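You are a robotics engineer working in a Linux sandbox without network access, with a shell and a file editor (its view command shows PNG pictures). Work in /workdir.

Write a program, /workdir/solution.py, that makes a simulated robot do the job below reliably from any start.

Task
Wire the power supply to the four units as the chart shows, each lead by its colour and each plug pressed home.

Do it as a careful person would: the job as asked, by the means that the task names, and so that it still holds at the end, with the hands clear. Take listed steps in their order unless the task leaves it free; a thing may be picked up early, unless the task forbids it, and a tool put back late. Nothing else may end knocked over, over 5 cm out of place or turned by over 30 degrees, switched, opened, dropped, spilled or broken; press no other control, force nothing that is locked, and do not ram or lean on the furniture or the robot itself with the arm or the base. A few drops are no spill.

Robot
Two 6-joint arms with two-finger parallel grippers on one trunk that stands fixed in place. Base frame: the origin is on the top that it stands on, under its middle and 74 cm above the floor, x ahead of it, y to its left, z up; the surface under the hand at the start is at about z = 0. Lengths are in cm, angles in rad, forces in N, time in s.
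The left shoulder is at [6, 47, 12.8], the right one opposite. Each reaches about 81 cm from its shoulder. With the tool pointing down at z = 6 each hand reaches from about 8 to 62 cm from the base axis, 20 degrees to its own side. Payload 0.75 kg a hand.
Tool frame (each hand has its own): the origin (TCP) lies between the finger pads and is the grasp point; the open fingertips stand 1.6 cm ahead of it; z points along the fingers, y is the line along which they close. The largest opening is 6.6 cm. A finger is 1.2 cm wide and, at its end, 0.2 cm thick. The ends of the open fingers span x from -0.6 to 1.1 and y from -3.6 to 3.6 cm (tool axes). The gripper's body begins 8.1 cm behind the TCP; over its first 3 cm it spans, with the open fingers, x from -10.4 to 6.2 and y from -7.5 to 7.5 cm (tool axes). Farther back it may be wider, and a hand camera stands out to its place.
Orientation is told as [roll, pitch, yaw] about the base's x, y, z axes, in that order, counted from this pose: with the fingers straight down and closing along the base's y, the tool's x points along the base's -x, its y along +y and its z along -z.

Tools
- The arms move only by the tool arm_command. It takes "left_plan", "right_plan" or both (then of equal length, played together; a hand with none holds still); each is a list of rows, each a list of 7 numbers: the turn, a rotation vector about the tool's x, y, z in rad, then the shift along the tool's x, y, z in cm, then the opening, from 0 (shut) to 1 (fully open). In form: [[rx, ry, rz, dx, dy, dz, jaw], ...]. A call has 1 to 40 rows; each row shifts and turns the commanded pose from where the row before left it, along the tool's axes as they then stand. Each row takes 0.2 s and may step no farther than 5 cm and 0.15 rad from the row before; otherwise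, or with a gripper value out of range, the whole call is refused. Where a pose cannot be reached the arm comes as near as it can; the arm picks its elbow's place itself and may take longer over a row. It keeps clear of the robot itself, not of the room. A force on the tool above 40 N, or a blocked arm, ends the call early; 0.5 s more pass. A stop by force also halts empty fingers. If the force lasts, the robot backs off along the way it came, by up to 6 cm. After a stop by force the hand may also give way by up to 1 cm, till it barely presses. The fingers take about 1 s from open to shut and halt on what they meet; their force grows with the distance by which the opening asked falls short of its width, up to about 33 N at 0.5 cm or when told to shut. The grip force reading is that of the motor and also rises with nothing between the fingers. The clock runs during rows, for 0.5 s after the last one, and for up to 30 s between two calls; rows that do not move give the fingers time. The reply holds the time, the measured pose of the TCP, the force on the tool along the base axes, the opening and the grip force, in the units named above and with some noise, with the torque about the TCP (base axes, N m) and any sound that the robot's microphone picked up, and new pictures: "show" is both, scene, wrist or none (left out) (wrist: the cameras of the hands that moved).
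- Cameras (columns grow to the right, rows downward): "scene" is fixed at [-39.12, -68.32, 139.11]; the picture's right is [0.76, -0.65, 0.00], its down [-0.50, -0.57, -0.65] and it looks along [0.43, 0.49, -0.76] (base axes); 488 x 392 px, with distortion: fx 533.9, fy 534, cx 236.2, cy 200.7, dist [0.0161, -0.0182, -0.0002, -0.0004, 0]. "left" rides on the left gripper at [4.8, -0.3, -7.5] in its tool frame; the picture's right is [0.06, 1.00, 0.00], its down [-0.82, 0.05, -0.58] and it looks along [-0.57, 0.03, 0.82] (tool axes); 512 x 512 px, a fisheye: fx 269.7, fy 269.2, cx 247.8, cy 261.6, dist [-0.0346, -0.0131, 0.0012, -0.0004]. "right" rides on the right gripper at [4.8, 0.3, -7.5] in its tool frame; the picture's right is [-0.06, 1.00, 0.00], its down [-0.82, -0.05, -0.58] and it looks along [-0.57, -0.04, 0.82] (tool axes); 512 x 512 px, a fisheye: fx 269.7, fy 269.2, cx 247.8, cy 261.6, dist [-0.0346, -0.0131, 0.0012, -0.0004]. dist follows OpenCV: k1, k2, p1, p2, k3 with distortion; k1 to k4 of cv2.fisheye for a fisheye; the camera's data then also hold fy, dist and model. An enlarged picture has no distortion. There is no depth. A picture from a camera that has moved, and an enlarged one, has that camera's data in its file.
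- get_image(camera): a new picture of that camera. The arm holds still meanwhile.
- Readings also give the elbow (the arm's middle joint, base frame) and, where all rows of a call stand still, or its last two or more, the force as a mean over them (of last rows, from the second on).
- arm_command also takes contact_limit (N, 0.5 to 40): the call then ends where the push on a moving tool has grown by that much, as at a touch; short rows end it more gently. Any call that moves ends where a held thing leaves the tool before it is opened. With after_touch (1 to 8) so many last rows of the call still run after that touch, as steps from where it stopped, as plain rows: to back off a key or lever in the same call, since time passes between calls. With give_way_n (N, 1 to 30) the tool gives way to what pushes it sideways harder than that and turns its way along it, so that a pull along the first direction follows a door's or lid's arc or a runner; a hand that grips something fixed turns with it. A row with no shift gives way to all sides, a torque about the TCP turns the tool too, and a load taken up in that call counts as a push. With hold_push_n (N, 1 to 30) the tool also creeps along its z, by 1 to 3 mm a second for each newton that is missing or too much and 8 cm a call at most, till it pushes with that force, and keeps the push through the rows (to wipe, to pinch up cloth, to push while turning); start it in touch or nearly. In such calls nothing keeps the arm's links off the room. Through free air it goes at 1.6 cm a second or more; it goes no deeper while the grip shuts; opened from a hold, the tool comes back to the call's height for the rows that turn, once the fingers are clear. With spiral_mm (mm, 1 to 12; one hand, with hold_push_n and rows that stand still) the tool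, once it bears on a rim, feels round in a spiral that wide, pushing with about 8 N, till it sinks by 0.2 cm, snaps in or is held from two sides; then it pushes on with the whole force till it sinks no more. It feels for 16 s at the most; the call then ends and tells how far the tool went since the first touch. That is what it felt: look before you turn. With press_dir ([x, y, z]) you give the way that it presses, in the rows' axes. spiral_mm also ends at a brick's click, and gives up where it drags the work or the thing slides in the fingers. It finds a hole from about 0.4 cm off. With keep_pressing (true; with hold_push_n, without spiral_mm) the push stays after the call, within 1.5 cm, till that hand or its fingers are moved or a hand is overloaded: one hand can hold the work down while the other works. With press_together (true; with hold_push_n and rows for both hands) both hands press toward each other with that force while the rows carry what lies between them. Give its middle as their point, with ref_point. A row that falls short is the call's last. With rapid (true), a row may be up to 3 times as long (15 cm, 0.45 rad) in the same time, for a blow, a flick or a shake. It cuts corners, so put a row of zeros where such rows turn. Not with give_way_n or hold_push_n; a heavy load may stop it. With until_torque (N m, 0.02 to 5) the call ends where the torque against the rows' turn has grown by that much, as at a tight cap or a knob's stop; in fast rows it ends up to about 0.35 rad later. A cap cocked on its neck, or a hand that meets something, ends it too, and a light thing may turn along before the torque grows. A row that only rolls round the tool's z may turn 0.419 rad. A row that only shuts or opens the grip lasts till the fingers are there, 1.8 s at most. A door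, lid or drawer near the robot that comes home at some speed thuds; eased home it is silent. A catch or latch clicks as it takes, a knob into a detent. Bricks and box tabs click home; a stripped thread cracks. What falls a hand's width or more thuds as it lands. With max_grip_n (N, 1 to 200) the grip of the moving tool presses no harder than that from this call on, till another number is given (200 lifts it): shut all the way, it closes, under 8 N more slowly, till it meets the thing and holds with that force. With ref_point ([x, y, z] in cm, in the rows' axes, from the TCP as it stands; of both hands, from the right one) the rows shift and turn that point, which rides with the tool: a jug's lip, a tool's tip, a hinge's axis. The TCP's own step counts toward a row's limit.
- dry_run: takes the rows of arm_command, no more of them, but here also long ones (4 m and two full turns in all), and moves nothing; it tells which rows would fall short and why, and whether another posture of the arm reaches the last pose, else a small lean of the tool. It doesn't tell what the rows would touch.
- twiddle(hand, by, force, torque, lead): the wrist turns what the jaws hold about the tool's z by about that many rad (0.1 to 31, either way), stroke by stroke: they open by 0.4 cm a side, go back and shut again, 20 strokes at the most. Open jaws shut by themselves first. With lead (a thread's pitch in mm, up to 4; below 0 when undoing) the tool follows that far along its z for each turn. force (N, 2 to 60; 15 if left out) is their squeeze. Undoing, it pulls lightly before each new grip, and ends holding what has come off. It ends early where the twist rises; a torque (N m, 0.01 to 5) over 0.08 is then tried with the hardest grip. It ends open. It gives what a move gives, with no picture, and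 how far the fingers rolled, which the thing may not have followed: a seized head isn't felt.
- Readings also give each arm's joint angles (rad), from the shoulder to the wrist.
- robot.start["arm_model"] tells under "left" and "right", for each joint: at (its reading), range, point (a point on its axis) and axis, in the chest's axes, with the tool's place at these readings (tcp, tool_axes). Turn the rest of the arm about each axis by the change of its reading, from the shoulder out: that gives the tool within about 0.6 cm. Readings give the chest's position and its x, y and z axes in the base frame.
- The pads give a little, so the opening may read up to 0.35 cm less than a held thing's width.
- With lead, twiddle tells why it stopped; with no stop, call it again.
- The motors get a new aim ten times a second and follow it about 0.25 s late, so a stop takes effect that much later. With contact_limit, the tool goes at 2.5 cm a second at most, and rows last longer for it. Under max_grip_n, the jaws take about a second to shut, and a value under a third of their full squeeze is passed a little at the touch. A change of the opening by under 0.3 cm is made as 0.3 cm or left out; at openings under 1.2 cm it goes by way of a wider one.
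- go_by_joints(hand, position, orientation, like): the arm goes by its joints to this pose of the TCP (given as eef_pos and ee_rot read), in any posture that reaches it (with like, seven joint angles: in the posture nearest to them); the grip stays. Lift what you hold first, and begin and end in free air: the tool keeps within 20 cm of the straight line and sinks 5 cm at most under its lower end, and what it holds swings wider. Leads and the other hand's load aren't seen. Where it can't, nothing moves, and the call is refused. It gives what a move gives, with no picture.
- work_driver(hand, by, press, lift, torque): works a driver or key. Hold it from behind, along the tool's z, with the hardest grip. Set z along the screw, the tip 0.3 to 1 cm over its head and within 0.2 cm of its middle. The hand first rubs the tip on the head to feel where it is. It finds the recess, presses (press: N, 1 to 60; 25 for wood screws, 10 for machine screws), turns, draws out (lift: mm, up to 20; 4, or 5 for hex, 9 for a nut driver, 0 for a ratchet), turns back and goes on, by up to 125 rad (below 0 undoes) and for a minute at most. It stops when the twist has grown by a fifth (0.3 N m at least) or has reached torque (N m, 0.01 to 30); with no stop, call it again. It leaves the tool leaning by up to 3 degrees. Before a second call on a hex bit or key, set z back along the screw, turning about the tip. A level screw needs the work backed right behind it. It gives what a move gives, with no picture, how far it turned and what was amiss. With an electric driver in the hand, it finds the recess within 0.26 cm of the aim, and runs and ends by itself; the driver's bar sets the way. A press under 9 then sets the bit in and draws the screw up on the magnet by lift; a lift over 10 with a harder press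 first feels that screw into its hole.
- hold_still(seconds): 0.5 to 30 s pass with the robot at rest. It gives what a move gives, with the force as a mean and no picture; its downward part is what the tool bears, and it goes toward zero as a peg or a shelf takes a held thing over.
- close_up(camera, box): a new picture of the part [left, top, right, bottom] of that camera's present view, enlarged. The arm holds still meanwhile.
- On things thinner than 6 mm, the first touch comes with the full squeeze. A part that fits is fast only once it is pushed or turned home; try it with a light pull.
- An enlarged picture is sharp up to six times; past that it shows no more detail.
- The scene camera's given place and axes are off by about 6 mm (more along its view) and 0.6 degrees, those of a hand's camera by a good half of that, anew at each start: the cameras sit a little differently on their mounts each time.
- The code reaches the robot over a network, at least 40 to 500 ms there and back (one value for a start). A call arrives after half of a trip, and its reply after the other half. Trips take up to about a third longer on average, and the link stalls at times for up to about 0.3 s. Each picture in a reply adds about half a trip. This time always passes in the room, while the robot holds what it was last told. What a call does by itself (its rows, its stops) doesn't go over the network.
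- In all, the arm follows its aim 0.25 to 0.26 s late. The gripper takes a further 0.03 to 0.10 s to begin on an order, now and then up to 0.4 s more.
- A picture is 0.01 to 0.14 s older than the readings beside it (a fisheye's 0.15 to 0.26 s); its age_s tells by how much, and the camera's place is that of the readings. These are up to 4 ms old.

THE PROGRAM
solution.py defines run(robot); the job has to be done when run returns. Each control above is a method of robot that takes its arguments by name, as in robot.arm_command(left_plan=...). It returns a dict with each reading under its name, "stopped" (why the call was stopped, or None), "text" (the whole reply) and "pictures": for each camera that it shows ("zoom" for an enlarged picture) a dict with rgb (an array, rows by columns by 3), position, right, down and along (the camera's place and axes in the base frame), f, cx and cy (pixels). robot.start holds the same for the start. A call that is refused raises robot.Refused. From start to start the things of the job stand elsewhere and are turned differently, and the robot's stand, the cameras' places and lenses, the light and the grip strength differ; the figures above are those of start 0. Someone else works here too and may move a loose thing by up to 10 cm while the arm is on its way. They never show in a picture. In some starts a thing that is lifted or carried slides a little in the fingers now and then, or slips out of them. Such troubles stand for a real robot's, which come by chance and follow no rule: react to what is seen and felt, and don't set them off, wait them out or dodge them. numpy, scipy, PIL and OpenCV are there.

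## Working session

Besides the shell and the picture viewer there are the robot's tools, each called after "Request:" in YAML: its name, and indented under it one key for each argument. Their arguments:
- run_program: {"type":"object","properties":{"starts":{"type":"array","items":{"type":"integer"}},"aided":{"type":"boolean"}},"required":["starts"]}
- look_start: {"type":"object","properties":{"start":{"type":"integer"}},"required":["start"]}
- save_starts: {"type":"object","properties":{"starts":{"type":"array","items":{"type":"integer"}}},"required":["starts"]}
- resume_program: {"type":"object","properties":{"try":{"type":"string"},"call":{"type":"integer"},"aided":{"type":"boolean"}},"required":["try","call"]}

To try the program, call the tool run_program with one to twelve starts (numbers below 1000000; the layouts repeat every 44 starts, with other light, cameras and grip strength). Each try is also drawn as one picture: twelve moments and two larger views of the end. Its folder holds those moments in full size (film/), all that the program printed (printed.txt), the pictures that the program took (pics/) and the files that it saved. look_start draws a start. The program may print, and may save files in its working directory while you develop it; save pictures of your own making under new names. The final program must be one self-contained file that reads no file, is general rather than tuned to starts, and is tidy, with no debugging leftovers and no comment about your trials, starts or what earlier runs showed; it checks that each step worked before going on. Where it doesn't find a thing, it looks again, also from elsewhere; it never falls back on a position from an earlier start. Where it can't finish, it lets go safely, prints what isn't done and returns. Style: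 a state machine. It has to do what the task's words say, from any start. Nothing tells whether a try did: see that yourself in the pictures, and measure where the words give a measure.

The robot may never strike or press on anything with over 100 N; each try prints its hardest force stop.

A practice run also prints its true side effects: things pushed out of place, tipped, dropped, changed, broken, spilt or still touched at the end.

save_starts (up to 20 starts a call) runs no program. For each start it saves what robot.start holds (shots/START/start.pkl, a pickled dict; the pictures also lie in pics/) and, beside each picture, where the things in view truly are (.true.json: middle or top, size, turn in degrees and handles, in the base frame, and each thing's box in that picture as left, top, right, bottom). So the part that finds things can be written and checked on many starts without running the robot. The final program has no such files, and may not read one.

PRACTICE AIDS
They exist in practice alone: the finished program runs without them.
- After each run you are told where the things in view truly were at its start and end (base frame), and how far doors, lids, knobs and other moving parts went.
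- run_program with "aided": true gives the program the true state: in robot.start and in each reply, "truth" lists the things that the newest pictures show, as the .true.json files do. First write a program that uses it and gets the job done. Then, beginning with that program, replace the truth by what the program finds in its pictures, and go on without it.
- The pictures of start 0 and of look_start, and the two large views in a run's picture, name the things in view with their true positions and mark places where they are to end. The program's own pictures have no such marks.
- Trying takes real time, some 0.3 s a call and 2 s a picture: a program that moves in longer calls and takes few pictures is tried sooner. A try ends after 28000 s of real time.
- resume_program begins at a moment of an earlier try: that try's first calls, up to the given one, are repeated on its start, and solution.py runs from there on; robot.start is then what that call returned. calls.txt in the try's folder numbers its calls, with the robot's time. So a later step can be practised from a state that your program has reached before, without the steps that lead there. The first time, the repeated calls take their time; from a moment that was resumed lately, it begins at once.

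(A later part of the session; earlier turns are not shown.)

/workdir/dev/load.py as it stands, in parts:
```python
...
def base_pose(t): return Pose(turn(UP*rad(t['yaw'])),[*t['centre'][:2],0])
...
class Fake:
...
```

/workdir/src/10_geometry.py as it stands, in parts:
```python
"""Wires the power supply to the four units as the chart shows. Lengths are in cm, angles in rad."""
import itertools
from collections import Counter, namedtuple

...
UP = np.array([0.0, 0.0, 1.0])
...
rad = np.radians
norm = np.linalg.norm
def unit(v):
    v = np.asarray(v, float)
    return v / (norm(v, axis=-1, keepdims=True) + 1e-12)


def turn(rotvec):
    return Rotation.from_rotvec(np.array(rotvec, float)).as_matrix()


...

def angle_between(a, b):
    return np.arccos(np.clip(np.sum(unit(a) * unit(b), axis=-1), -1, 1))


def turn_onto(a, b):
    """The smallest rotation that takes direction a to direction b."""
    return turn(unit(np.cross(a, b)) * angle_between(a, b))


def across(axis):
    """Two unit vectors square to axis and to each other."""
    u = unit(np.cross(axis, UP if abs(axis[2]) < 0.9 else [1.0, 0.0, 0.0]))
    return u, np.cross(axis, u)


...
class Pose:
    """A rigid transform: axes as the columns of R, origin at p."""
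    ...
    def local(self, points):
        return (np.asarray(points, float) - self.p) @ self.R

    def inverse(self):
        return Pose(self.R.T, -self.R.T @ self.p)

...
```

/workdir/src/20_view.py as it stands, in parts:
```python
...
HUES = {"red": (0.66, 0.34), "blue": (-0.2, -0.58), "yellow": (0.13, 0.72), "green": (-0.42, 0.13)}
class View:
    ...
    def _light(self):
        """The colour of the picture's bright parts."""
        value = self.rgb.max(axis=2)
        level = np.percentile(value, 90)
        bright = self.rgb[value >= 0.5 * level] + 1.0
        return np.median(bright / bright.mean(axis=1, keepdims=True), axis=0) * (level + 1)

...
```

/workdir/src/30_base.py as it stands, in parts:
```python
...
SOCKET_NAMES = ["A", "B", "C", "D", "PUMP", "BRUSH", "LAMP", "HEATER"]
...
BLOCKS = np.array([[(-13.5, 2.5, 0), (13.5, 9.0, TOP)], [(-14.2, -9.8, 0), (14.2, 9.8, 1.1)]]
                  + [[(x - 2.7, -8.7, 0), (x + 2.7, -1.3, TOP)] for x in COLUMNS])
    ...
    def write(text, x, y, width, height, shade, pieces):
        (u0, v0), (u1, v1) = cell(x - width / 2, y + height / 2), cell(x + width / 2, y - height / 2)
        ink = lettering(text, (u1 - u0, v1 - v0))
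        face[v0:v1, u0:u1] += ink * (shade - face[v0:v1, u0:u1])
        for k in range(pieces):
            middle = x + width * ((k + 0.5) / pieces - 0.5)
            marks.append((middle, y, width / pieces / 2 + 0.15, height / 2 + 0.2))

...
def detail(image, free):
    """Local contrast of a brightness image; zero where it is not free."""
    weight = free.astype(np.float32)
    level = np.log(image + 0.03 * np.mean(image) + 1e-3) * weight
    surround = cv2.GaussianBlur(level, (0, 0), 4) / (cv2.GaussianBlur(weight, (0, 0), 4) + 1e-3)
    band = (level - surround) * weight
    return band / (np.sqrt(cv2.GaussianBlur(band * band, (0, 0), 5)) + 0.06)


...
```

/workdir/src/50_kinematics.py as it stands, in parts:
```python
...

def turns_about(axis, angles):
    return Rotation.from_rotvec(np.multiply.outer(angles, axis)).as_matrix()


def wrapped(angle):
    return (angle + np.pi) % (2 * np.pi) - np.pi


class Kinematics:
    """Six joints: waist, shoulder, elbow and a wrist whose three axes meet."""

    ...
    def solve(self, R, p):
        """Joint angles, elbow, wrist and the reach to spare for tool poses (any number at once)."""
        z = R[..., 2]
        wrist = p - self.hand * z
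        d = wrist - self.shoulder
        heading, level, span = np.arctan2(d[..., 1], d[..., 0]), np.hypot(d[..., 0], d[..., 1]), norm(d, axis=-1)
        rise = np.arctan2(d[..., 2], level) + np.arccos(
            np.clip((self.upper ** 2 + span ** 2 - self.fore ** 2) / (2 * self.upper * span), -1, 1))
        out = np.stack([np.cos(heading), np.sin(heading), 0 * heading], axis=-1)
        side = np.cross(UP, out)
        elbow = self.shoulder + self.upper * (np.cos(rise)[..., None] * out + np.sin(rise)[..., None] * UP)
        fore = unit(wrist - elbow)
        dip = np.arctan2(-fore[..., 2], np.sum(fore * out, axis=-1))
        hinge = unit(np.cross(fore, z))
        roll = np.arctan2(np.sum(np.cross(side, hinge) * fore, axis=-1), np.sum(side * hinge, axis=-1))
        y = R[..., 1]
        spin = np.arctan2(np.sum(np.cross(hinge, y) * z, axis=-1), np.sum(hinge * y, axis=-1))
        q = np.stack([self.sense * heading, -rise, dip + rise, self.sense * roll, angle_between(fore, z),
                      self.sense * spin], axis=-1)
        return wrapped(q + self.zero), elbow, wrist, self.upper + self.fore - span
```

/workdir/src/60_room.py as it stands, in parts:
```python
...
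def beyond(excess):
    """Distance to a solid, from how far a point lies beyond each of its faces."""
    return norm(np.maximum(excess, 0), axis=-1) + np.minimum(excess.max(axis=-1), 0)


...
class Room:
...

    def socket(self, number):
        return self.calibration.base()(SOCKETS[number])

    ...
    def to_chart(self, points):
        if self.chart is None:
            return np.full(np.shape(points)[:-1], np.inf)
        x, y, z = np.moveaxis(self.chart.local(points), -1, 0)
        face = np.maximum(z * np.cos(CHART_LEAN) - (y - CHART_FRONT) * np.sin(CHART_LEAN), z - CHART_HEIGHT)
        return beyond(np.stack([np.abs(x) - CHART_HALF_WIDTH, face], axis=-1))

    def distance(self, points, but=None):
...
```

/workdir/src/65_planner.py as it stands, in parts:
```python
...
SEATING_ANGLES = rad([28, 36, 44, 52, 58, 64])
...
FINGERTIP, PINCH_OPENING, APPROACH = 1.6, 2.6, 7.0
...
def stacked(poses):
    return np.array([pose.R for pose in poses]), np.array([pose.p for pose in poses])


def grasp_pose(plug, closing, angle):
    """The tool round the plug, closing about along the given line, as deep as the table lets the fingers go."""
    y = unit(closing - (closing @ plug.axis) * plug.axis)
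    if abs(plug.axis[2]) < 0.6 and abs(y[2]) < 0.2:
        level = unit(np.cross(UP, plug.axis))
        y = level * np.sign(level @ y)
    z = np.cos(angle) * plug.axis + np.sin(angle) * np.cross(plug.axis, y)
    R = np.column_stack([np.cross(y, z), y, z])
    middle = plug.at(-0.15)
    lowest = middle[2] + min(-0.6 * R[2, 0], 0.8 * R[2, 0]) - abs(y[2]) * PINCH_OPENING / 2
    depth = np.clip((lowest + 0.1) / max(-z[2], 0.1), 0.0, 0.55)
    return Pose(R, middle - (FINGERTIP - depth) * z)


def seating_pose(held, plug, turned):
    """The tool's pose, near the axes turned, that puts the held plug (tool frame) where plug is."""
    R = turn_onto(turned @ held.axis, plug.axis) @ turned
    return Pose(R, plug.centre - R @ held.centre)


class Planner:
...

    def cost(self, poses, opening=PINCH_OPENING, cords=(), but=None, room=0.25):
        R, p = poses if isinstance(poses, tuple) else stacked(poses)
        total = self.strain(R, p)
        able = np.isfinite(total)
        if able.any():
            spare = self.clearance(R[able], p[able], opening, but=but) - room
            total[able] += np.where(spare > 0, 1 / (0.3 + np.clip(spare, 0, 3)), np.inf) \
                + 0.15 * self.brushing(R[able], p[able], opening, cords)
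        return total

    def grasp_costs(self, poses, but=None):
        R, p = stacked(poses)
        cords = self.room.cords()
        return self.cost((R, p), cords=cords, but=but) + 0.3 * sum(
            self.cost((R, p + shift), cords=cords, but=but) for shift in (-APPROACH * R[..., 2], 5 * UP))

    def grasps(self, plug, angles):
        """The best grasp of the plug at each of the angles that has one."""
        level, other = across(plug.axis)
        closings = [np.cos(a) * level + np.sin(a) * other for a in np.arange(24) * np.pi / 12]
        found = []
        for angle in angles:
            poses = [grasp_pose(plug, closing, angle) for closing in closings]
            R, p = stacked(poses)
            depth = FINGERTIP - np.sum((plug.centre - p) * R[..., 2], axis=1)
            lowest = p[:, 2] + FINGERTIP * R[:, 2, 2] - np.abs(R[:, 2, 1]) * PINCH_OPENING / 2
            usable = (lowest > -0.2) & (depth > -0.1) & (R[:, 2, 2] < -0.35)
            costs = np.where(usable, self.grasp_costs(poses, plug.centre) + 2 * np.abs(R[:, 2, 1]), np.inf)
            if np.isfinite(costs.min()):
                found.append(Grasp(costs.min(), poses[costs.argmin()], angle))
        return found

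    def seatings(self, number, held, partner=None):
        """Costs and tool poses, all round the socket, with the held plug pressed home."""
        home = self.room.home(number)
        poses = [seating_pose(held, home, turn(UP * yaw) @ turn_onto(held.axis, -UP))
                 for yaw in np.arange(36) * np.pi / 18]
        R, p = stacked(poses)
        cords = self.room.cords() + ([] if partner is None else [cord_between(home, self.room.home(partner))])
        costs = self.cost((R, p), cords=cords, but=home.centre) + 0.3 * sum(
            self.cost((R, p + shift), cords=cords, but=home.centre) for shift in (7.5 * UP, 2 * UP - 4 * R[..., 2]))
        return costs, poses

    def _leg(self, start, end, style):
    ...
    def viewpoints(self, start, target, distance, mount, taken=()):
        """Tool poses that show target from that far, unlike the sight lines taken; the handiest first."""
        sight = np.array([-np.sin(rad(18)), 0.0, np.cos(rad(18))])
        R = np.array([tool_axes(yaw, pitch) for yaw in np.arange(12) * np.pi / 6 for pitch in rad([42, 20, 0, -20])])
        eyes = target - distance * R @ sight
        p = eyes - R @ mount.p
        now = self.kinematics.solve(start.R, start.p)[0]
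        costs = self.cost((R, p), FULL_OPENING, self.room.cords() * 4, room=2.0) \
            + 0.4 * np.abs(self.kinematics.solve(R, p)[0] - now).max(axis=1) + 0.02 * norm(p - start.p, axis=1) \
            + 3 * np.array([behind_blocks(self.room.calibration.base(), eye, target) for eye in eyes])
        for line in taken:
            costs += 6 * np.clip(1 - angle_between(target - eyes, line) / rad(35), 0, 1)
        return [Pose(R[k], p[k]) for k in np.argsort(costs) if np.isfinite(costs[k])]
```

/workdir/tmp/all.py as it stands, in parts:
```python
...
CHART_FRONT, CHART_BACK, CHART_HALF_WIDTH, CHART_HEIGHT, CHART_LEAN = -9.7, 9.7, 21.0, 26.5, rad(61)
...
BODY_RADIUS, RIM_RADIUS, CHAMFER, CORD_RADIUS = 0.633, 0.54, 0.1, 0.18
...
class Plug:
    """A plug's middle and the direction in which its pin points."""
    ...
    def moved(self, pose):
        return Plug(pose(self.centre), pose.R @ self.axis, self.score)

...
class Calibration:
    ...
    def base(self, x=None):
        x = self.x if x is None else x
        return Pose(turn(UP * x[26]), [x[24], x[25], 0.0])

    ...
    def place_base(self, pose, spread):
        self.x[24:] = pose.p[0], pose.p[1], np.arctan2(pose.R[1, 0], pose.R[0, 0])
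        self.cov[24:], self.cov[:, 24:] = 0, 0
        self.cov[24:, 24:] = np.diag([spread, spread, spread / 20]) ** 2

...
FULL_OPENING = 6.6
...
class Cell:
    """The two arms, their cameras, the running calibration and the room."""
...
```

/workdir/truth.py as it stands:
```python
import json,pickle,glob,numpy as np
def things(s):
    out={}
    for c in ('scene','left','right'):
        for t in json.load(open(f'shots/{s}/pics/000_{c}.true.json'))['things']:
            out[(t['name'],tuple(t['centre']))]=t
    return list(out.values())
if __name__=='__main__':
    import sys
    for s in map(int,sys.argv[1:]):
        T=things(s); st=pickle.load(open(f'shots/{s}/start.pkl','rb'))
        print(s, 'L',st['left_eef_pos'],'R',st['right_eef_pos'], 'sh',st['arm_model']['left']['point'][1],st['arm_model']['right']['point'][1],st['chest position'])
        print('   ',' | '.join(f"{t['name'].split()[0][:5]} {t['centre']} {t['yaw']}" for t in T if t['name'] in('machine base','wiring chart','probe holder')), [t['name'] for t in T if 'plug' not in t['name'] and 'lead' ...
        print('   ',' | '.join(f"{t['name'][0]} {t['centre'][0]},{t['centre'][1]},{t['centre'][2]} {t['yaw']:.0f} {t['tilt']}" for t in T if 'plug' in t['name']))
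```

View /workdir/start0/pics/000_scene.png

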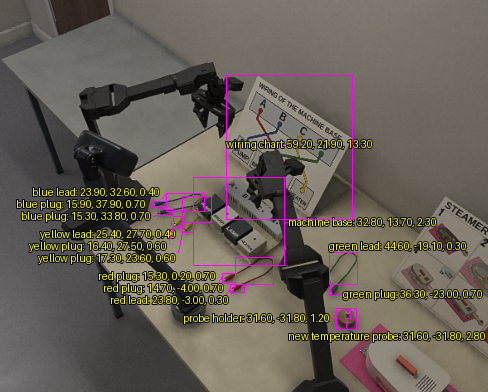

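```bash
cd /workdir && python truth.py 0 1 2 3 4 5 6 7 8 9 10 11 12 13 14 15 16 17 18 19 | cut -c1-330; python -c "import matplotlib; print(matplotlib.__version__)"
```

```text
0 L [35.19, 30.75, 27.98] R [28.91, -0.92, 22.72] sh [6.0, 47.0, 0.0] [6.0, -47.0, 0.0] [0.01, -0.01, 12.78]
    machi [32.8, 13.7, 2.3] -90.0 | wirin [59.2, 21.9, 13.3] -89.0 | probe [31.6, -31.8, 1.2] -90.0 []
    r 15.3,0.2,0.7 83 90 | r 14.7,-4.0,0.7 83 90 | b 15.9,37.9,0.7 68 90 | b 15.3,33.8,0.7 67 89 | y 16.4,27.5,0.6 105 90 | y 17.3,23.6,0.6 103 90 | g 35.4,-18.9,0.7 102 90 | g 36.3,-23.0,0.7 102 90
1 L [34.0, 41.14, 32.02] R [28.9, -0.88, 22.77] sh [6.0, 47.0, 0.0] [6.0, -47.0, 0.0] [0.0, -0.0, 12.8]
    machi [31.2, 13.8, 2.3] -84.0 | wirin [55.0, 17.6, 13.3] -76.0 | probe [34.4, -31.6, 1.2] -84.0 []
    r 33.7,-3.2,0.7 90 90 | r 33.7,-7.4,0.7 90 90 | b 11.5,31.3,0.7 63 90 | b 9.6,27.6,0.7 63 90 | y 19.9,39.0,0.7 103 90 | y 20.9,34.9,0.7 103 90 | g 28.5,-16.6,0.7 67 90 | g 26.9,-20.4,0.7 67 90
2 L [31.06, 28.0, 29.42] R [35.11, -3.94, 22.69] sh [6.0, 47.0, 0.0] [6.0, -47.0, 0.0] [-0.0, -0.0, 12.79]
    machi [36.9, 12.3, 2.3] -92.0 | wirin [61.5, 1.6, 13.3] -97.0 | probe [33.9, -33.1, 1.2] -92.0 []
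    r 20.5,2.8,0.7 86 90 | r 20.2,-1.4,0.7 86 90 | b 21.0,44.4,0.7 121 90 | b 23.2,40.8,0.7 121 90 | y 21.8,32.3,0.7 100 90 | y 22.5,28.2,0.7 100 90 | g 23.8,-7.6,0.7 83 90 | g 23.3,-11.8,0.7 82 90
3 L [40.77, 35.84, 22.83] R [35.03, -4.57, 22.67] sh [6.0, 47.0, 0.0] [6.0, -47.0, 0.0] [0.01, -0.01, 12.81]
    machi [37.1, 12.5, 2.3] -90.0 | wirin [60.5, 19.7, 13.3] -87.0 | probe [35.3, -33.0, 1.2] -90.0 []
    r 19.4,7.8,0.7 96 90 | r 19.8,3.6,0.7 96 90 | b 24.0,43.0,0.7 127 90 | b 26.5,39.7,0.7 127 90 | y 15.7,24.1,0.7 119 90 | y 17.8,20.5,0.7 119 90 | g 23.6,-6.9,0.7 94 90 | g 23.8,-11.1,0.7 94 90
4 L [37.73, 34.44, 25.36] R [28.89, -0.94, 22.75] sh [6.0, 47.0, 0.0] [6.0, -47.0, 0.0] [-0.0, 0.0, 12.79]
    machi [32.9, 11.1, 2.3] -92.0 | wirin [56.0, 6.9, 13.3] -92.0 | probe [29.6, -34.3, 1.2] -92.0 []
    r 35.5,-7.6,0.7 74 90 | r 34.3,-11.6,0.7 74 90 | b 36.7,41.7,0.7 59 90 | b 34.5,38.2,0.7 59 90 | y 17.0,25.6,0.7 123 90 | y 19.3,22.1,0.7 123 90 | g 25.8,-13.2,0.7 106 90 | g 27.0,-17.2,0.7 106 90
5 L [37.67, 41.38, 25.62] R [39.53, -47.1, 20.28] sh [6.0, 47.0, 0.0] [6.0, -47.0, 0.0] [-0.01, 0.01, 12.79]
    probe [33.0, -31.9, 1.2] -89.0 []
    r 16.0,0.1,0.7 100 90 | r 16.7,-4.0,0.7 99 90 | b 23.3,46.5,0.7 98 90 | b 23.9,42.3,0.7 98 90 | y 28.8,35.5,0.7 89 90 | y 28.7,31.3,0.7 89 90 | g 29.8,-15.2,0.7 98 90 | g 30.3,-19.4,0.7 98 90
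6 L [31.38, 47.2, 31.4] R [39.52, -46.88, 20.29] sh [6.0, 47.0, 0.0] [6.0, -47.0, 0.0] [-0.01, -0.01, 12.81]
    probe [34.6, -25.4, 1.2] -86.0 []
    r 35.9,0.7,0.7 115 90 | r 37.6,-3.1,0.7 115 90 | b 32.8,44.7,0.7 105 88 | b 34.1,40.7,0.6 109 90 | y 24.6,43.4,0.7 110 90 | y 26.1,39.4,0.7 110 90 | g 20.0,-1.8,0.7 59 90 | g 17.9,-5.4,0.7 59 90
7 L [27.03, 32.0, 34.89] R [39.54, -47.07, 20.3] sh [6.0, 47.0, 0.0] [6.0, -47.0, 0.0] [0.0, 0.01, 12.79]
    probe [29.1, -25.4, 1.2] -89.0 []
    r 35.5,3.0,0.7 97 90 | r 36.0,-1.1,0.7 97 90 | b 32.8,53.7,0.7 83 90 | b 32.3,49.6,0.7 83 90 | y 13.0,33.7,0.7 114 90 | y 14.7,29.9,0.7 114 90 | g 26.6,-9.1,0.7 85 90 | g 26.2,-13.2,0.7 85 90
8 L [28.6, 30.59, 28.91] R [28.89, -0.58, 22.71] sh [6.0, 47.0, 0.0] [6.0, -47.0, 0.0] [-0.02, -0.0, 12.79]
    machi [25.7, 13.4, 2.3] -84.0 | wirin [50.2, 20.5, 13.3] -78.0 | probe [29.2, -32.0, 1.2] -84.0 []
    r 10.2,-4.1,0.7 84 90 | r 9.8,-8.2,0.7 84 90 | b 29.3,45.6,0.7 59 90 | b 27.1,42.1,0.7 59 90 | y 9.2,29.4,0.7 75 90 | y 8.2,25.3,0.7 75 90 | g 18.4,-11.6,0.7 88 90 | g 18.3,-15.8,0.7 88 90
9 L [32.72, 36.42, 33.48] R [39.54, -46.91, 20.38] sh [6.0, 47.0, 0.0] [6.0, -47.0, 0.0] [-0.01, -0.02, 12.79]
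    probe [32.0, -31.1, 1.2] -94.0 []
    r 37.9,-3.4,0.7 81 90 | r 37.2,-7.5,0.7 81 90 | b 28.0,49.1,0.7 94 90 | b 28.3,44.9,0.7 94 90 | y 31.5,39.9,0.7 90 90 | y 31.5,35.7,0.7 90 90 | g 14.8,-10.2,0.7 117 90 | g 16.7,-13.9,0.7 117 90
10 L [31.17, 27.89, 29.36] R [35.11, -3.45, 22.97] sh [6.0, 47.0, 0.0] [6.0, -47.0, 0.0] [-0.0, 0.02, 12.8]
    machi [33.9, 13.8, 2.3] -90.0 | wirin [58.4, 11.7, 13.3] -86.0 | probe [32.1, -31.7, 1.2] -90.0 []
    r 14.8,1.7,0.7 110 90 | r 16.2,-2.3,0.7 110 90 | b 16.4,38.2,0.7 113 90 | b 18.0,34.4,0.7 113 90 | y 29.9,35.7,0.7 120 90 | y 32.0,32.0,0.7 120 90 | g 24.7,-10.3,0.7 58 90 | g 22.4,-13.8,0.7 58 90
11 L [29.28, 19.88, 30.8] R [28.77, -1.85, 22.71] sh [6.0, 47.0, 0.0] [6.0, -47.0, 0.0] [-0.01, 0.02, 12.82]
    machi [29.4, 8.3, 2.3] -92.0 | wirin [55.3, 3.1, 13.3] -92.0 | probe [26.7, -37.1, 1.2] -92.0 []
    r 20.7,-8.0,0.7 84 90 | r 20.2,-12.2,0.7 84 90 | b 9.9,31.6,0.7 108 90 | b 11.1,27.6,0.7 108 90 | y 36.2,29.4,0.7 77 90 | y 35.2,25.3,0.7 77 90 | g 27.4,-20.6,0.7 78 90 | g 26.5,-24.7,0.7 78 90
12 L [38.7, 38.28, 26.71] R [28.82, -1.09, 22.77] sh [6.0, 47.0, 0.0] [6.0, -47.0, 0.0] [0.01, 0.01, 12.79]
    machi [30.0, 14.6, 2.3] -90.0 | wirin [52.6, 4.1, 13.3] -92.0 | probe [28.3, -30.9, 1.2] -90.0 []
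    r 14.5,0.2,0.7 74 90 | r 13.3,-3.9,0.7 74 90 | b 35.7,47.8,0.7 80 90 | b 35.0,43.7,0.7 80 90 | y 22.3,37.9,0.7 103 90 | y 23.2,33.9,0.7 103 90 | g 32.8,-14.4,0.7 78 90 | g 31.9,-18.5,0.7 78 90
13 L [40.77, 28.71, 22.9] R [28.17, -6.14, 25.56] sh [6.0, 47.0, 0.0] [6.0, -47.0, 0.0] [0.0, 0.01, 12.8]
    machi [38.7, 7.4, 2.3] -96.0 | wirin [62.5, -1.1, 13.3] -100.0 | probe [32.4, -37.6, 1.2] -96.0 []
    r 32.6,-9.6,0.7 116 90 | r 34.4,-13.4,0.7 116 90 | b 42.8,36.2,0.7 106 90 | b 43.9,32.1,0.7 106 90 | y 32.3,33.0,0.7 51 90 | y 29.7,29.7,0.7 51 90 | g 30.8,-21.4,0.7 70 90 | g 29.3,-25.3,0.7 70 90
14 L [34.91, 22.94, 25.18] R [28.27, -6.05, 27.88] sh [6.0, 47.0, 0.0] [6.0, -47.0, 0.0] [-0.01, -0.0, 12.81]
    machi [33.8, 9.7, 2.3] -96.0 | wirin [60.5, -0.1, 13.3] -94.0 | probe [27.8, -35.4, 1.2] -96.0 []
    r 18.3,-4.8,0.7 94 90 | r 18.7,-9.0,0.7 94 90 | b 40.3,44.0,0.7 78 90 | b 39.4,39.9,0.7 78 90 | y 17.6,21.3,0.7 62 90 | y 15.7,17.6,0.7 62 90 | g 11.7,-9.2,0.7 90 90 | g 11.8,-13.3,0.7 90 90
15 L [35.47, 33.74, 28.59] R [34.63, -6.49, 22.66] sh [6.0, 47.0, 0.0] [6.0, -47.0, 0.0] [-0.01, -0.0, 12.78]
    machi [34.9, 10.4, 2.3] -95.0 | wirin [59.6, 0.1, 13.3] -95.0 | probe [29.7, -34.8, 1.2] -95.0 []
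    r 31.6,-8.4,0.7 53 90 | r 29.0,-11.8,0.7 53 90 | b 37.4,43.8,0.7 110 90 | b 38.8,39.9,0.7 110 90 | y 32.9,32.7,0.7 81 90 | y 32.2,28.6,0.7 81 90 | g 18.6,-12.8,0.7 90 90 | g 18.6,-16.9,0.7 90 90
16 L [31.07, 27.94, 30.56] R [34.9, -5.49, 22.74] sh [6.0, 47.0, 0.0] [6.0, -47.0, 0.0] [0.02, -0.0, 12.79]
    machi [38.5, 11.0, 2.3] -96.0 | wirin [61.0, -5.4, 13.3] -97.0 | probe [32.1, -34.0, 1.2] -96.0 []
    r 36.7,-9.5,0.7 71 90 | r 35.4,-13.5,0.7 71 90 | b 32.2,42.6,0.7 74 90 | b 31.0,38.7,0.7 73 90 | y 38.6,28.5,0.6 -63 90 | y 40.2,27.2,0.7 -38 95 | g 42.9,-14.7,0.7 60 90 | g 40.8,-18.3,0.7 60 90
17 L [28.99, 30.23, 31.18] R [28.84, -1.34, 22.72] sh [6.0, 47.0, 0.0] [6.0, -47.0, 0.0] [-0.02, -0.01, 12.8]
    machi [34.0, 12.7, 2.3] -91.0 | wirin [58.4, 4.4, 13.3] -81.0 | probe [31.9, -32.7, 1.2] -91.0 []
    r 18.1,4.8,0.7 90 90 | r 18.1,0.6,0.7 90 90 | b 21.8,45.0,0.7 115 90 | b 23.6,41.2,0.7 115 90 | y 16.4,23.1,0.7 93 90 | y 16.6,19.0,0.7 93 90 | g 20.6,-11.4,0.7 59 90 | g 18.5,-15.0,0.7 59 90
18 L [31.52, 27.53, 30.41] R [28.85, -0.89, 22.71] sh [6.0, 47.0, 0.0] [6.0, -47.0, 0.0] [-0.0, 0.01, 12.8]
    machi [27.4, 11.8, 2.3] -88.0 | wirin [53.6, 5.3, 13.3] -84.0 | probe [27.3, -33.7, 1.2] -88.0 []
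    r 29.3,-8.2,0.7 110 90 | r 30.7,-12.1,0.7 110 90 | b 26.6,36.3,0.7 104 90 | b 27.7,32.3,0.7 104 90 | y 12.1,31.1,0.7 87 90 | y 11.9,26.9,0.7 87 90 | g 12.0,-7.6,0.7 125 90 | g 14.5,-11.0,0.7 125 90
19 L [39.56, 42.32, 29.1] R [35.03, -4.07, 22.66] sh [6.0, 47.0, 0.0] [6.0, -47.0, 0.0] [0.0, 0.01, 12.82]
    machi [36.8, 13.5, 2.3] -88.0 | wirin [62.8, 8.9, 13.3] -92.0 | probe [37.2, -32.0, 1.2] -88.0 []
    r 19.6,7.6,0.7 66 90 | r 17.9,3.7,0.7 66 90 | b 20.2,42.6,0.7 63 90 | b 18.3,38.9,0.7 63 90 | y 16.4,24.8,0.7 95 90 | y 16.8,20.7,0.7 95 90 | g 32.1,-13.8,0.7 80 90 | g 31.4,-17.9,0.7 80 90Traceback (most recent call last):
  File "<string>", line 1, in <module>
    import matplotlib; print(matplotlib.__version__)
    ^^^^^^^^^^^^^^^^^
ModuleNotFoundError: No module named 'matplotlib'
```

```bash
cd /workdir && for r in 009_start15 011_start15 014_start15 015_start15; do echo == $r; cut -c1-260 runs/$r/say.txt; done; ls runs/009_start15/pics | head -50; cat runs/009_start15/calls.txt | cut -c1-150 | head -8
```

```text
== 009_start15
[3] 22 [ 0.63  0.7   0.33 -1.5  -2.12 -0.73] [0.02 0.05 0.81] [35.   10.36 -1.66] [0.32 0.31 0.41]
[5] 22 [ 0.98  0.64 -0.1  -1.58 -1.66 -0.45] [-0.38  0.14  0.92] [35.07 10.39 -1.66] [0.14 0.12 0.32]
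[7] 20 [ 0.93  0.61 -0.41 -1.67 -1.27 -0.44] [-0.39  0.06  1.12] [35.02 10.44 -1.66] [0.06 0.07 0.2 ]
[9] 24 [ 0.88  0.4  -0.13 -1.6  -1.15 -0.54] [-0.34  0.08  1.2 ] [34.92 10.57 -1.67] [0.04 0.07 0.07]
[12] settle [ 2.73 -1.18  0.91 -1.3   0.71  0.6 ] [-0.06 -0.04  0.03]
[13] settle [-1.71  0.22 -0.7   2.1   0.3  -1.2 ] [0.03 0.   0.01]
[14] settle [ 0.47  0.93 -1.67 -1.78  1.19  7.44] [0.03 0.01 0.  ]
[15] settle [ 0.6   1.1  -1.8   1.03  0.89 -8.69] [ 0.02 -0.05  0.  ]
[16] down [-0.41 -0.91 -1.55 -1.42 -0.08  0.91] [0.08 0.01 0.04] [ 1.7 -1.2  3.7]
[17] 1.14 [ 0.01  0.03 -0.07]
[22] settle [-0.29  8.1  -4.56 -4.9   6.87 -4.95] [ 0.11  0.02 -0.16]
[23] settle [-0.9   4.72  5.02 -4.11 -3.32  4.76] [ 0.05  0.09 -0.34]
[24] settle [-1.19  3.26 -3.96  1.7   1.41 -5.8 ] [ 0.06 -0.03 -0.06]
[25] settle [-1.03 -1.83  6.68 -1.19 -3.55  6.03] [ 0.02  0.12 -0.1 ]
[27] above 10 [29.9, 1.2, 7.3] 1 S [30.1   1.08  4.6 ] pred [30.15  1.18  7.19] [  2.1 -15.2  -4.9] 1.14
[30] in 0 [29.9, 1.3, 6.9] 1 S [30.1   1.08  4.6 ] pred [30.13  1.24  6.78] [-1.   8.8  6. ] 1.14
[33] in 0 [29.9, 0.9, 6.7] 1 S [30.1   1.08  4.6 ] pred [30.14  0.92  6.63] [-3.2 11.1  6.1] 1.14
[37] open 7 [29.9, 0.9, 6.7] 1 S [30.1   1.08  4.6 ] pred [30.06  1.06  6.47] [  2.19 -12.97  -5.15] 2.95
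[39] [] [-0.01  0.07 -0.37]
[46] 0.4979131230633385
[48] over 10 [30.0, 0.5, 6.7] 10 S [30.1   1.08  4.6 ] pred [30.01  1.33  8.96] [  9.8 -18.4   0.8] 2.33
[49] every row is in reach
[52] around 8 [30.0, 0.4, 6.7] 14 S [30.1   1.08  4.6 ] pred [30.15  1.23  7.03] [ 0.1 -1.2  3.7] 2.33
[55] grip 8 [30.0, 0.1, 6.6] 21 S [30.1   1.08  4.6 ] pred [30.16  1.33  6.88] [ 2.   -2.99  4.07] 0.0
[56] [] [ 0.    0.55 13.61]
[58] push 6 [33.8, 0.1, 1.7] 93 S [30.1   1.08  4.6 ] pred [30.15  1.31  5.06] [ 0.    0.55 13.61] 0.0
[59] [] [-2.19  4.7  23.84]
[61] push 6 [33.8, 0.1, 1.7] 93 S [30.1   1.08  4.6 ] pred [30.14  1.3   5.06] [-2.19  4.7  23.84] 0.0
[62] [] [-3.81  7.49 32.35]
[64] push 6 [33.8, 0.1, 1.7] 93 S [30.1   1.08  4.6 ] pred [30.14  1.3   5.07] [-3.81  7.49 32.35] 0.0
== 011_start15
[2] ['the left tool went since the first touch: [0.08, 0.04, -0.38]']
[4] spiral 0 [30.0, 1.0, 6.4] 3 S [30.1   1.08  4.6 ] tool [29.32  0.98  6.97] [-1.29  1.53 10.83] 1.14
[8] open 0 [30.0, 1.0, 6.4] 3 S [30.1   1.08  4.6 ] tool [28.36  0.78  6.4 ] [1.33 2.56 3.82] 2.95
[13] over 11 [30.0, 0.9, 6.4] 3 S [30.1   1.08  4.6 ] tool [29.86  1.29 12.73] [-8.3 14.3 -3.8] 2.95
[16] 0.412222854980971
[19] around 6 [30.0, 0.9, 6.4] 2 S [30.1   1.08  4.6 ] tool [30.04  0.84  7.45] [ 0.9 -2.   4.5] 2.95
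[22] grip 7 [29.9, 0.9, 6.4] 1 S [30.1   1.08  4.6 ] tool [30.08  0.89  7.35] [-0.9   1.47  4.14] 1.17
[23] [] [ 1.47 -2.95 14.32]
[25] push 7 [29.9, 0.8, 6.4] 2 S [30.1   1.08  4.6 ] tool [30.1   0.84  7.33] [ 1.47 -2.95 14.32] 1.17
[26] [] [-0.14  0.03 21.4 ]
[28] push 7 [29.9, 0.8, 6.4] 4 S [30.1   1.08  4.6 ] tool [30.11  0.75  7.3 ] [-0.14  0.03 21.4 ] 1.17
[29] [] [-2.69  4.39 27.1 ]
[31] push 5 [29.9, 0.7, 6.3] 5 S [30.1   1.08  4.6 ] tool [30.07  0.4   6.42] [-2.69  4.39 27.1 ] 1.17
== 014_start15
[6] relief [29.9, 0.9, 6.4] 0 tool [30.19  1.1   9.85] [-2.77  4.36 -4.13] 0.51
[7] [] None [-4.97 10.07 -0.18] [30.19  1.07  9.85] 0.51
[8] [] None [-8.66 17.35  0.23] [30.2   0.9   9.85] 0.51
[9] [] None [ 3.55 -5.39 10.69] [30.28  0.68  9.84] 0.51
[10] [] None [ 4.94 -7.62 13.52] [30.26  0.69  9.83] 0.51
[11] push [30.0, 0.6, 6.4] 8 tool [30.26  0.69  9.83] [ 4.94 -7.62 13.52] 0.51
[12] [] None [ 5.86 -8.9  14.74] [30.23  0.72  9.83] 0.51
[13] [] None [  6.52 -10.07  17.38] [30.19  0.78  9.82] 0.51
[14] [] None [ 5.43 -8.11 20.62] [30.15  0.82  9.82] 0.51
[15] [] None [ 5.44 -8.07 24.63] [30.13  0.86  9.83] 0.51
[16] push [29.9, 0.7, 6.4] 6 tool [30.13  0.86  9.83] [ 5.44 -8.07 24.63] 0.51
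[17] [] None [ 5.79 -9.15 28.32] [30.12  0.86  9.81] 0.51
[18] [] None [ 6.04 -8.85 31.6 ] [30.14  0.78  9.79] 0.51
[19] [] None [  6.55 -10.38  32.04] [30.14  0.77  9.78] 0.51
[20] [] None [  7.42 -12.12  33.48] [30.13  0.79  9.77] 0.51
[21] push [29.9, 0.6, 6.4] 7 tool [30.13  0.79  9.77] [  7.42 -12.12  33.48] 0.51
[22] [] None [  7.12 -11.73  35.85] [30.13  0.79  9.76] 0.51
[23] ['stops so far: 1, the hardest at 40 N', 'stopped in row 3 (left hand): the force on the tool passed its limit at 40 N (the readings are from after the stop); the commanded pose is now the measured one'] stopped in row 3 (left hand): the force on the tool
[25] more [29.9, 0.7, 6.4] 6 tool [30.1   0.85  9.66] [-2.   6.1  0.7] 0.55
== 015_start15
[2] start [33.76 32.54  1.43] [([32.9, 32.6, 0.7], 81.0, 90), ([32.2, 28.6, 0.7], 81.0, 90)] [[41.3, 29.2, 0.3]]
[4] drag [31.33 35.79  2.4 ] [([30.3, 35.9, 1.7], 82.0, 91), ([31.4, 28.5, 0.7], 97.0, 90)] [[39.7, 32.5, 0.6]]
[6] drag [28.89 38.95  2.58] [([27.9, 39.0, 1.8], 82.0, 91), ([30.7, 28.4, 0.7], 116.0, 90)] [[37.7, 35.4, 0.6]]
[8] drag [26.51 42.01  2.66] [([25.5, 42.1, 1.9], 82.0, 91), ([29.7, 28.0, 0.7], 130.0, 90)] [[35.5, 37.2, 0.7]]
[10] drag [24.16 45.23  2.8 ] [([23.1, 45.3, 2.0], 82.0, 90), ([28.4, 27.6, 0.7], 146.0, 90)] [[32.8, 38.9, 0.9]]
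[12] raised [27.83 34.07  7.44] [([26.9, 34.0, 6.7], 82.0, 90), ([28.3, 26.7, 0.7], 108.0, 90)] [[36.1, 31.9, 2.7]]
[14] upright [27.95 33.99  7.63] [([28.4, 34.0, 7.2], 96.0, 0), ([27.0, 26.3, 2.1], 125.0, 25)] [[30.7, 28.7, 12.3]]
[16] upright [27.86 34.21 11.58] [([28.2, 34.2, 11.2], 96.0, 1), ([26.8, 26.2, 2.2], 117.0, 17)] [[29.9, 27.8, 13.9]]
[18] upright [27.78 34.57 17.38] [([28.1, 34.5, 17.0], 96.0, 1), ([28.3, 28.2, 2.3], 106.0, 6)] [[29.5, 28.3, 15.8]]
[20] upright [27.77 34.25 25.33] [([28.0, 34.2, 25.0], 96.0, 1), ([28.4, 28.3, 7.1], 109.0, 2)] [[29.4, 28.6, 21.5]]
[22] down [28.   33.96  7.73] [([28.4, 33.9, 7.2], 96.0, 0), ([29.3, 29.9, 1.6], 109.0, 49)] [[30.9, 27.2, 10.7]]
[24] back [19.91 33.99  7.46] [([20.2, 34.0, 6.9], 97.0, 0), ([27.5, 32.0, 1.1], 84.0, 67)] [[21.1, 27.9, 8.4]]
[26] right [19.9  26.52  7.21] [([20.3, 26.4, 6.6], 97.0, 1), ([27.6, 31.3, 0.8], 114.0, 82)] [[22.9, 22.6, 6.1]]
000_left.json
000_left.png
000_right.json
000_right.png
000_scene.json
000_scene.png
004_left.json
004_left.png
006_left.json
006_left.png
009_left.json
009_left.png
011_left.json
011_left.png
032_left.json
032_left.png
033_zoom.json
033_zoom.png
036_left.json
036_left.png
037_zoom.json
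037_zoom.png
039_left.json
039_left.png
040_zoom.json
040_zoom.png
044_left.json
044_left.png
045_zoom.json
045_zoom.png
057_left.json
057_left.png
058_zoom.json
058_zoom.png
061_left.json
061_left.png
062_zoom.json
062_zoom.png
065_left.json
065_left.png
066_zoom.json
066_zoom.png
069_left.json
069_left.png
070_zoom.json
070_zoom.png
072_left.json
072_left.png
073_zoom.json
073_zoom.png
1 2.7 s arm_command
2 5.4 s arm_command
3 5.7 s get_image
4 9.8 s arm_command
5 10.1 s get_image
6 15.2 s arm_command
7 15.5 s get_image
8 18.5 s arm_command
```

```bash
cd /workdir && python - <<'E'
import re
p='src/10_geometry.py'; s=open(p).read()
s=s.replace("import itertools\n","import copy\nimport itertools\n")
s=s.replace('''def angle_between(a, b):''','''def turns_about(axis, angles):
    return Rotation.from_rotvec(np.multiply.outer(angles, axis)).as_matrix()


def level(heading):
    """The horizontal direction with that heading."""
    return np.stack([np.cos(heading), np.sin(heading), 0 * heading], axis=-1)


def angle_between(a, b):''')
open(p,'w').write(s)
p='src/50_kinematics.py'; s=open(p).read()
s=s.replace('''def turns_about(axis, angles):
    return Rotation.from_rotvec(np.multiply.outer(angles, axis)).as_matrix()


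''','')
s=s.replace("heading, level, span = np.arctan2(d[..., 1], d[..., 0]), np.hypot(d[..., 0], d[..., 1]), norm(d, axis=-1)\n        rise = np.arctan2(d[..., 2], level) + np.arccos(",
"heading, span = np.arctan2(d[..., 1], d[..., 0]), norm(d, axis=-1)\n        rise = np.arcsin(d[..., 2] / span) + np.arccos(")
s=s.replace("out = np.stack([np.cos(heading), np.sin(heading), 0 * heading], axis=-1)","out = level(heading)")
open(p,'w').write(s)
p='src/20_view.py'; s=open(p).read()
s=s.replace('''        level = np.percentile(value, 90)
        bright = self.rgb[value >= 0.5 * level] + 1.0
        return np.median(bright / bright.mean(axis=1, keepdims=True), axis=0) * (level + 1)''','''        white = np.percentile(value, 90)
        bright = self.rgb[value >= 0.5 * white] + 1.0
        return np.median(bright / bright.mean(axis=1, keepdims=True), axis=0) * (white + 1)''')
open(p,'w').write(s)
p='src/30_base.py'; s=open(p).read()
s=s.replace("level = np.log(image","shade = np.log(image").replace("cv2.GaussianBlur(level, (0, 0), 4)","cv2.GaussianBlur(shade, (0, 0), 4)").replace("band = (level - surround)","band = (shade - surround)")
open(p,'w').write(s)

p='src/60_room.py'; s=open(p).read()
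s=s.replace('''    def socket(self, number):''','''    def supposing(self, colour, loose, number=None):
        """The room as it would be with that lead's loose plugs elsewhere, and one more in the socket number."""
        room = copy.copy(self)
        room.loose = {**self.loose, colour: loose}
        room.seated = self.seated if number is None else {**self.seated, number: colour}
        return room

    def socket(self, number):''')
s=s.replace('''        if self.chart is None:
            return np.full(np.shape(points)[:-1], np.inf)
        x, y, z = np.moveaxis(self.chart.local(points), -1, 0)
        face = np.maximum(z * np.cos(CHART_LEAN) - (y - CHART_FRONT) * np.sin(CHART_LEAN), z - CHART_HEIGHT)
        return beyond(np.stack([np.abs(x) - CHART_HALF_WIDTH, face], axis=-1))
''','''        """Until the chart has been seen, all the space behind the base is kept free for it."""
        chart = self.chart or self.calibration.base() @ Pose(p=[0, BLOCKS[1, 1, 1] - CHART_FRONT, 0])
        x, y, z = np.moveaxis(chart.local(points), -1, 0)
        face = np.maximum(z * np.cos(CHART_LEAN) - (y - CHART_FRONT) * np.sin(CHART_LEAN), z - CHART_HEIGHT)
        return beyond(np.stack([np.abs(x) - CHART_HALF_WIDTH * (1 if self.chart else 2), face], axis=-1))

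    def to_cords(self, points, colours=HUES):
        return cdist(points, np.concatenate(self.cords(colours) + [np.full((1, 3), 1e3)])).min(axis=1)
''')
open(p,'w').write(s)

p='src/65_planner.py'; s=open(p).read()
s=s.replace('''        level = unit(np.cross(UP, plug.axis))
        y = level * np.sign(level @ y)''','''        flat = unit(np.cross(UP, plug.axis))
        y = flat * np.sign(flat @ y)''')
s=s.replace('''def seating_pose(''','''def lying_grasp(angle):
    """The grasp of a plug that lies on the table at the origin, pointing along x, and that plug as it is held."""
    plug = Plug(BODY_RADIUS * UP, [1, 0, 0])
    pose = grasp_pose(plug, np.array([0, -np.sign(angle), 0]), angle)
    return pose, plug.moved(pose.inverse())


def seating_pose(''')
s=s.replace('''    def cost(self, poses, opening=PINCH_OPENING, cords=(), but=None, room=0.25):
        R, p = poses if isinstance(poses, tuple) else stacked(poses)
''','''    def cost(self, R, p, opening=PINCH_OPENING, cords=(), but=None, room=0.25):
''')
s=s.replace('''    def grasp_costs(self, poses, but=None):
        R, p = stacked(poses)
        cords = self.room.cords()
        return self.cost((R, p), cords=cords, but=but) + 0.3 * sum(
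            self.cost((R, p + shift), cords=cords, but=but) for shift in (-APPROACH * R[..., 2], 5 * UP))
''','''    def _with_access(self, R, p, shifts, cords, but):
        """The cost of poses that the hand also has to reach from the shifted ones."""
        costs = self.cost(R, p, cords=cords, but=but)
        for shift in shifts:
            able = np.isfinite(costs)
            if able.any():
                costs[able] += 0.3 * self.cost(R[able], (p + shift)[able], cords=cords, but=but)
        return costs

    def grasp_costs(self, R, p, but=None):
        return self._with_access(R, p, (-APPROACH * R[..., 2], 5 * UP), self.room.cords(), but)

    def lying_costs(self, places, headings, angle):
        """The cost of that grasp for plugs lying at the places."""
        pose, spins = lying_grasp(angle)[0], turns_about(UP, headings)
        return self.grasp_costs(spins @ pose.R, places + spins @ pose.p)
''')
s=s.replace('''        level, other = across(plug.axis)
        closings = [np.cos(a) * level + np.sin(a) * other''','''        flat, other = across(plug.axis)
        closings = [np.cos(a) * flat + np.sin(a) * other''')
s=s.replace("self.grasp_costs(poses, plug.centre)","self.grasp_costs(R, p, plug.centre)")
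s=s.replace('''        """Costs and tool poses, all round the socket, with the held plug pressed home."""
        home = self.room.home(number)
        poses = [seating_pose(held, home, turn(UP * yaw) @ turn_onto(held.axis, -UP))
                 for yaw in np.arange(36) * np.pi / 18]
        R, p = stacked(poses)
''','''        """Costs, axes and places of the tool, all round the socket, with the held plug pressed home."""
        home = self.room.home(number)
        R = turns_about(UP, np.arange(36) * np.pi / 18) @ turn_onto(held.axis, -UP)
        p = home.centre - R @ held.centre
''')
s=s.replace('''        costs = self.cost((R, p), cords=cords, but=home.centre) + 0.3 * sum(
            self.cost((R, p + shift), cords=cords, but=home.centre) for shift in (7.5 * UP, 2 * UP - 4 * R[..., 2]))
        return costs, poses
''','''        return self._with_access(R, p, (7.5 * UP, 2 * UP - 4 * R[..., 2]), cords, home.centre), R, p
''')
s=s.replace("self.cost((R, p), FULL_OPENING","self.cost(R, p, FULL_OPENING")
open(p,'w').write(s)
E
cat > dev/t_feas.py <<'E'
exec(open('/workdir/dev/load.py').read())
from truth import things
WIRING={'yellow':[2,7],'blue':[1,4],'green':[3,5],'red':[0,6]}
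def world(s):
    st=pickle.load(open(f'/workdir/shots/{s}/start.pkl','rb')); cell=Cell(Fake(st)); T=things(s)
    by=lambda n:[t for t in T if t['name']==n]
    if by('machine base'): base=base_pose(by('machine base')[0])
    else:
        h=base_pose(by('probe holder')[0]); base=h@Pose(p=[-45.4,1.15,0])
    cell.calibration.place_base(base,.1)
    cell.room.chart=base_pose(by('wiring chart')[0]) if by('wiring chart') else base@Pose(p=[0,24,0])
    for c in HUES: cell.room.loose[c]=[Plug(t['centre'],level(rad(t['yaw']+90))) for t in by(c+' plug')]
    return cell
if __name__=='__main__':
  for s in map(int,sys.argv[1:]):
    cell=world(s); room=cell.room; t0=time.time()
    print('start',s,cell.calibration.x[24:])
    for c,socks in WIRING.items():
        out=[]
        for side,arm in cell.arms.items():
            g=[[ (int(round(np.degrees(x.angle))),round(x.cost,1)) for x in arm.planner.grasps(pl,SEATING_ANGLES)] for pl in room.loose[c]]
            seat={SOCKET_NAMES[n]:[round(float(arm.planner.seatings(n,lying_grasp(a)[1])[0].min()),1) for a in SEATING_ANGLES] for n in socks}
            print('  ',c,side,[' '.join(f'{a}:{k}' for a,k in x) for x in g],seat)
        for n in socks: room.seated[n]=c
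        room.loose[c]=[]
    print(time.time()-t0)
E
python dev/t_feas.py 0 7 13
```

```text
start 0 [32.8  13.7  -1.57]
   yellow left ['52:1.5 58:1.1 64:1.1', '52:3.3 58:2.2 64:1.1'] {'C': [0.9, 0.9, 1.0, 1.0, 1.0, 1.0], 'HEATER': [0.9, 0.9, 1.0, 1.0, 1.0, 1.0]}
   yellow right ['', ''] {'C': [1.7, 1.0, 1.0, 1.0, 1.0, inf], 'HEATER': [0.9, 0.9, 1.0, 1.0, 1.0, 1.0]}
   blue left ['44:1.3 52:1.1 58:1.1 64:1.1', '52:2.7 58:1.7 64:1.1'] {'B': [0.9, 0.9, 1.0, 1.0, 1.0, 1.0], 'PUMP': [0.9, 0.9, 1.0, 1.0, 1.0, 1.0]}
   blue right ['', ''] {'B': [inf, inf, inf, 3.5, 2.5, inf], 'PUMP': [inf, inf, inf, 2.2, 2.1, 2.1]}
   green left ['', ''] {'D': [1.7, 1.8, 1.9, 1.9, 2.3, inf], 'BRUSH': [0.9, 0.9, 1.0, 1.0, 1.0, 1.0]}
   green right ['44:2.2 52:1.4 58:1.1 64:1.1', '44:2.1 52:1.2 58:1.1 64:1.1'] {'D': [1.0, 0.9, 1.0, 1.0, 1.0, 1.0], 'BRUSH': [inf, 1.7, 1.2, 1.1, 1.0, 1.0]}
   red left ['58:1.6 64:1.1', '58:1.8 64:1.5'] {'A': [0.9, 0.9, 1.0, 1.0, 1.0, 1.0], 'LAMP': [0.9, 0.9, 1.0, 1.0, 1.0, 1.0]}
   red right ['44:2.6 52:1.7 58:1.6 64:1.1', '44:1.7 52:1.1 58:1.1 64:1.1'] {'A': [inf, inf, inf, inf, inf, inf], 'LAMP': [1.7, 1.3, 1.0, 1.0, 1.0, 1.0]}
1.89935302734375
start 7 [29.46 20.01 -1.55]
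   yellow left ['44:1.9 52:1.6 58:1.3 64:1.8', '58:3.0 64:1.9'] {'C': [0.9, 0.9, 1.0, 1.0, 1.0, 1.3], 'HEATER': [0.9, 0.9, 1.0, 1.0, 1.0, 1.0]}
   yellow right ['', ''] {'C': [inf, inf, 1.4, 1.2, 1.1, inf], 'HEATER': [0.9, 0.9, 1.0, 1.0, 1.0, 1.0]}
   blue left ['44:1.2 52:1.1 58:1.1 64:1.1', '44:1.3 52:1.1 58:1.1 64:1.1'] {'B': [0.9, 0.9, 1.0, 1.0, 1.0, 1.2], 'PUMP': [0.9, 0.9, 1.0, 1.0, 1.0, 1.0]}
   blue right ['', ''] {'B': [inf, inf, inf, inf, inf, inf], 'PUMP': [inf, inf, inf, inf, inf, inf]}
   green left ['58:6.4 64:3.9', ''] {'D': [1.2, 1.1, 1.1, 1.5, 1.5, 1.5], 'BRUSH': [0.9, 0.9, 1.0, 1.0, 1.0, 1.0]}
   green right ['44:1.2 52:1.1 58:1.1 64:1.1', '44:1.2 52:1.1 58:1.1 64:1.1'] {'D': [1.5, 1.0, 1.0, 1.0, 1.0, 1.0], 'BRUSH': [inf, inf, inf, 2.1, 1.9, 1.9]}
   red left ['', ''] {'A': [0.9, 0.9, 1.0, 1.0, 1.0, 1.0], 'LAMP': [0.9, 0.9, 1.0, 1.0, 1.0, 1.0]}
   red right ['', ''] {'A': [inf, inf, inf, inf, inf, inf], 'LAMP': [inf, 2.4, 1.8, 1.4, 1.4, 1.5]}
1.971503734588623
start 13 [38.7   7.4  -1.68]
   yellow left ['52:1.7 58:1.1 64:1.1', '58:2.3 64:1.1'] {'C': [0.9, 0.9, 1.0, 1.0, 1.0, 1.6], 'HEATER': [0.9, 0.9, 1.0, 1.0, 1.0, 1.0]}
   yellow right ['', ''] {'C': [1.1, 0.9, 1.0, 1.0, 1.0, 2.7], 'HEATER': [0.9, 0.9, 1.0, 1.0, 1.0, 1.0]}
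   blue left ['44:1.6 52:1.2 58:1.1 64:1.1', '44:2.0 52:1.3 58:1.1 64:1.1'] {'B': [0.9, 0.9, 1.0, 1.0, 1.0, 1.4], 'PUMP': [0.9, 0.9, 1.0, 1.0, 1.0, 1.0]}
   blue right ['', ''] {'B': [inf, 5.2, 2.4, 1.9, 1.5, inf], 'PUMP': [inf, inf, 1.7, 1.4, 1.3, 1.2]}
   green left ['', ''] {'D': [3.4, 2.9, 3.3, 3.5, 4.3, inf], 'BRUSH': [0.9, 0.9, 1.0, 1.0, 1.0, 1.0]}
   green right ['44:1.2 52:1.1 58:1.1 64:1.1', '44:1.2 52:1.1 58:1.1 64:1.1'] {'D': [0.9, 0.9, 1.0, 1.0, 1.0, 1.0], 'BRUSH': [1.6, 1.1, 1.0, 1.0, 1.0, 1.0]}
   red left ['', ''] {'A': [0.9, 0.9, 1.0, 1.0, 1.0, 1.0], 'LAMP': [0.9, 0.9, 1.0, 1.0, 1.0, 1.0]}
   red right ['64:2.9', '58:2.1 64:1.2'] {'A': [inf, inf, inf, inf, inf, inf], 'LAMP': [1.3, 1.0, 1.0, 1.0, 1.0, 1.0]}
1.9335980415344238
```

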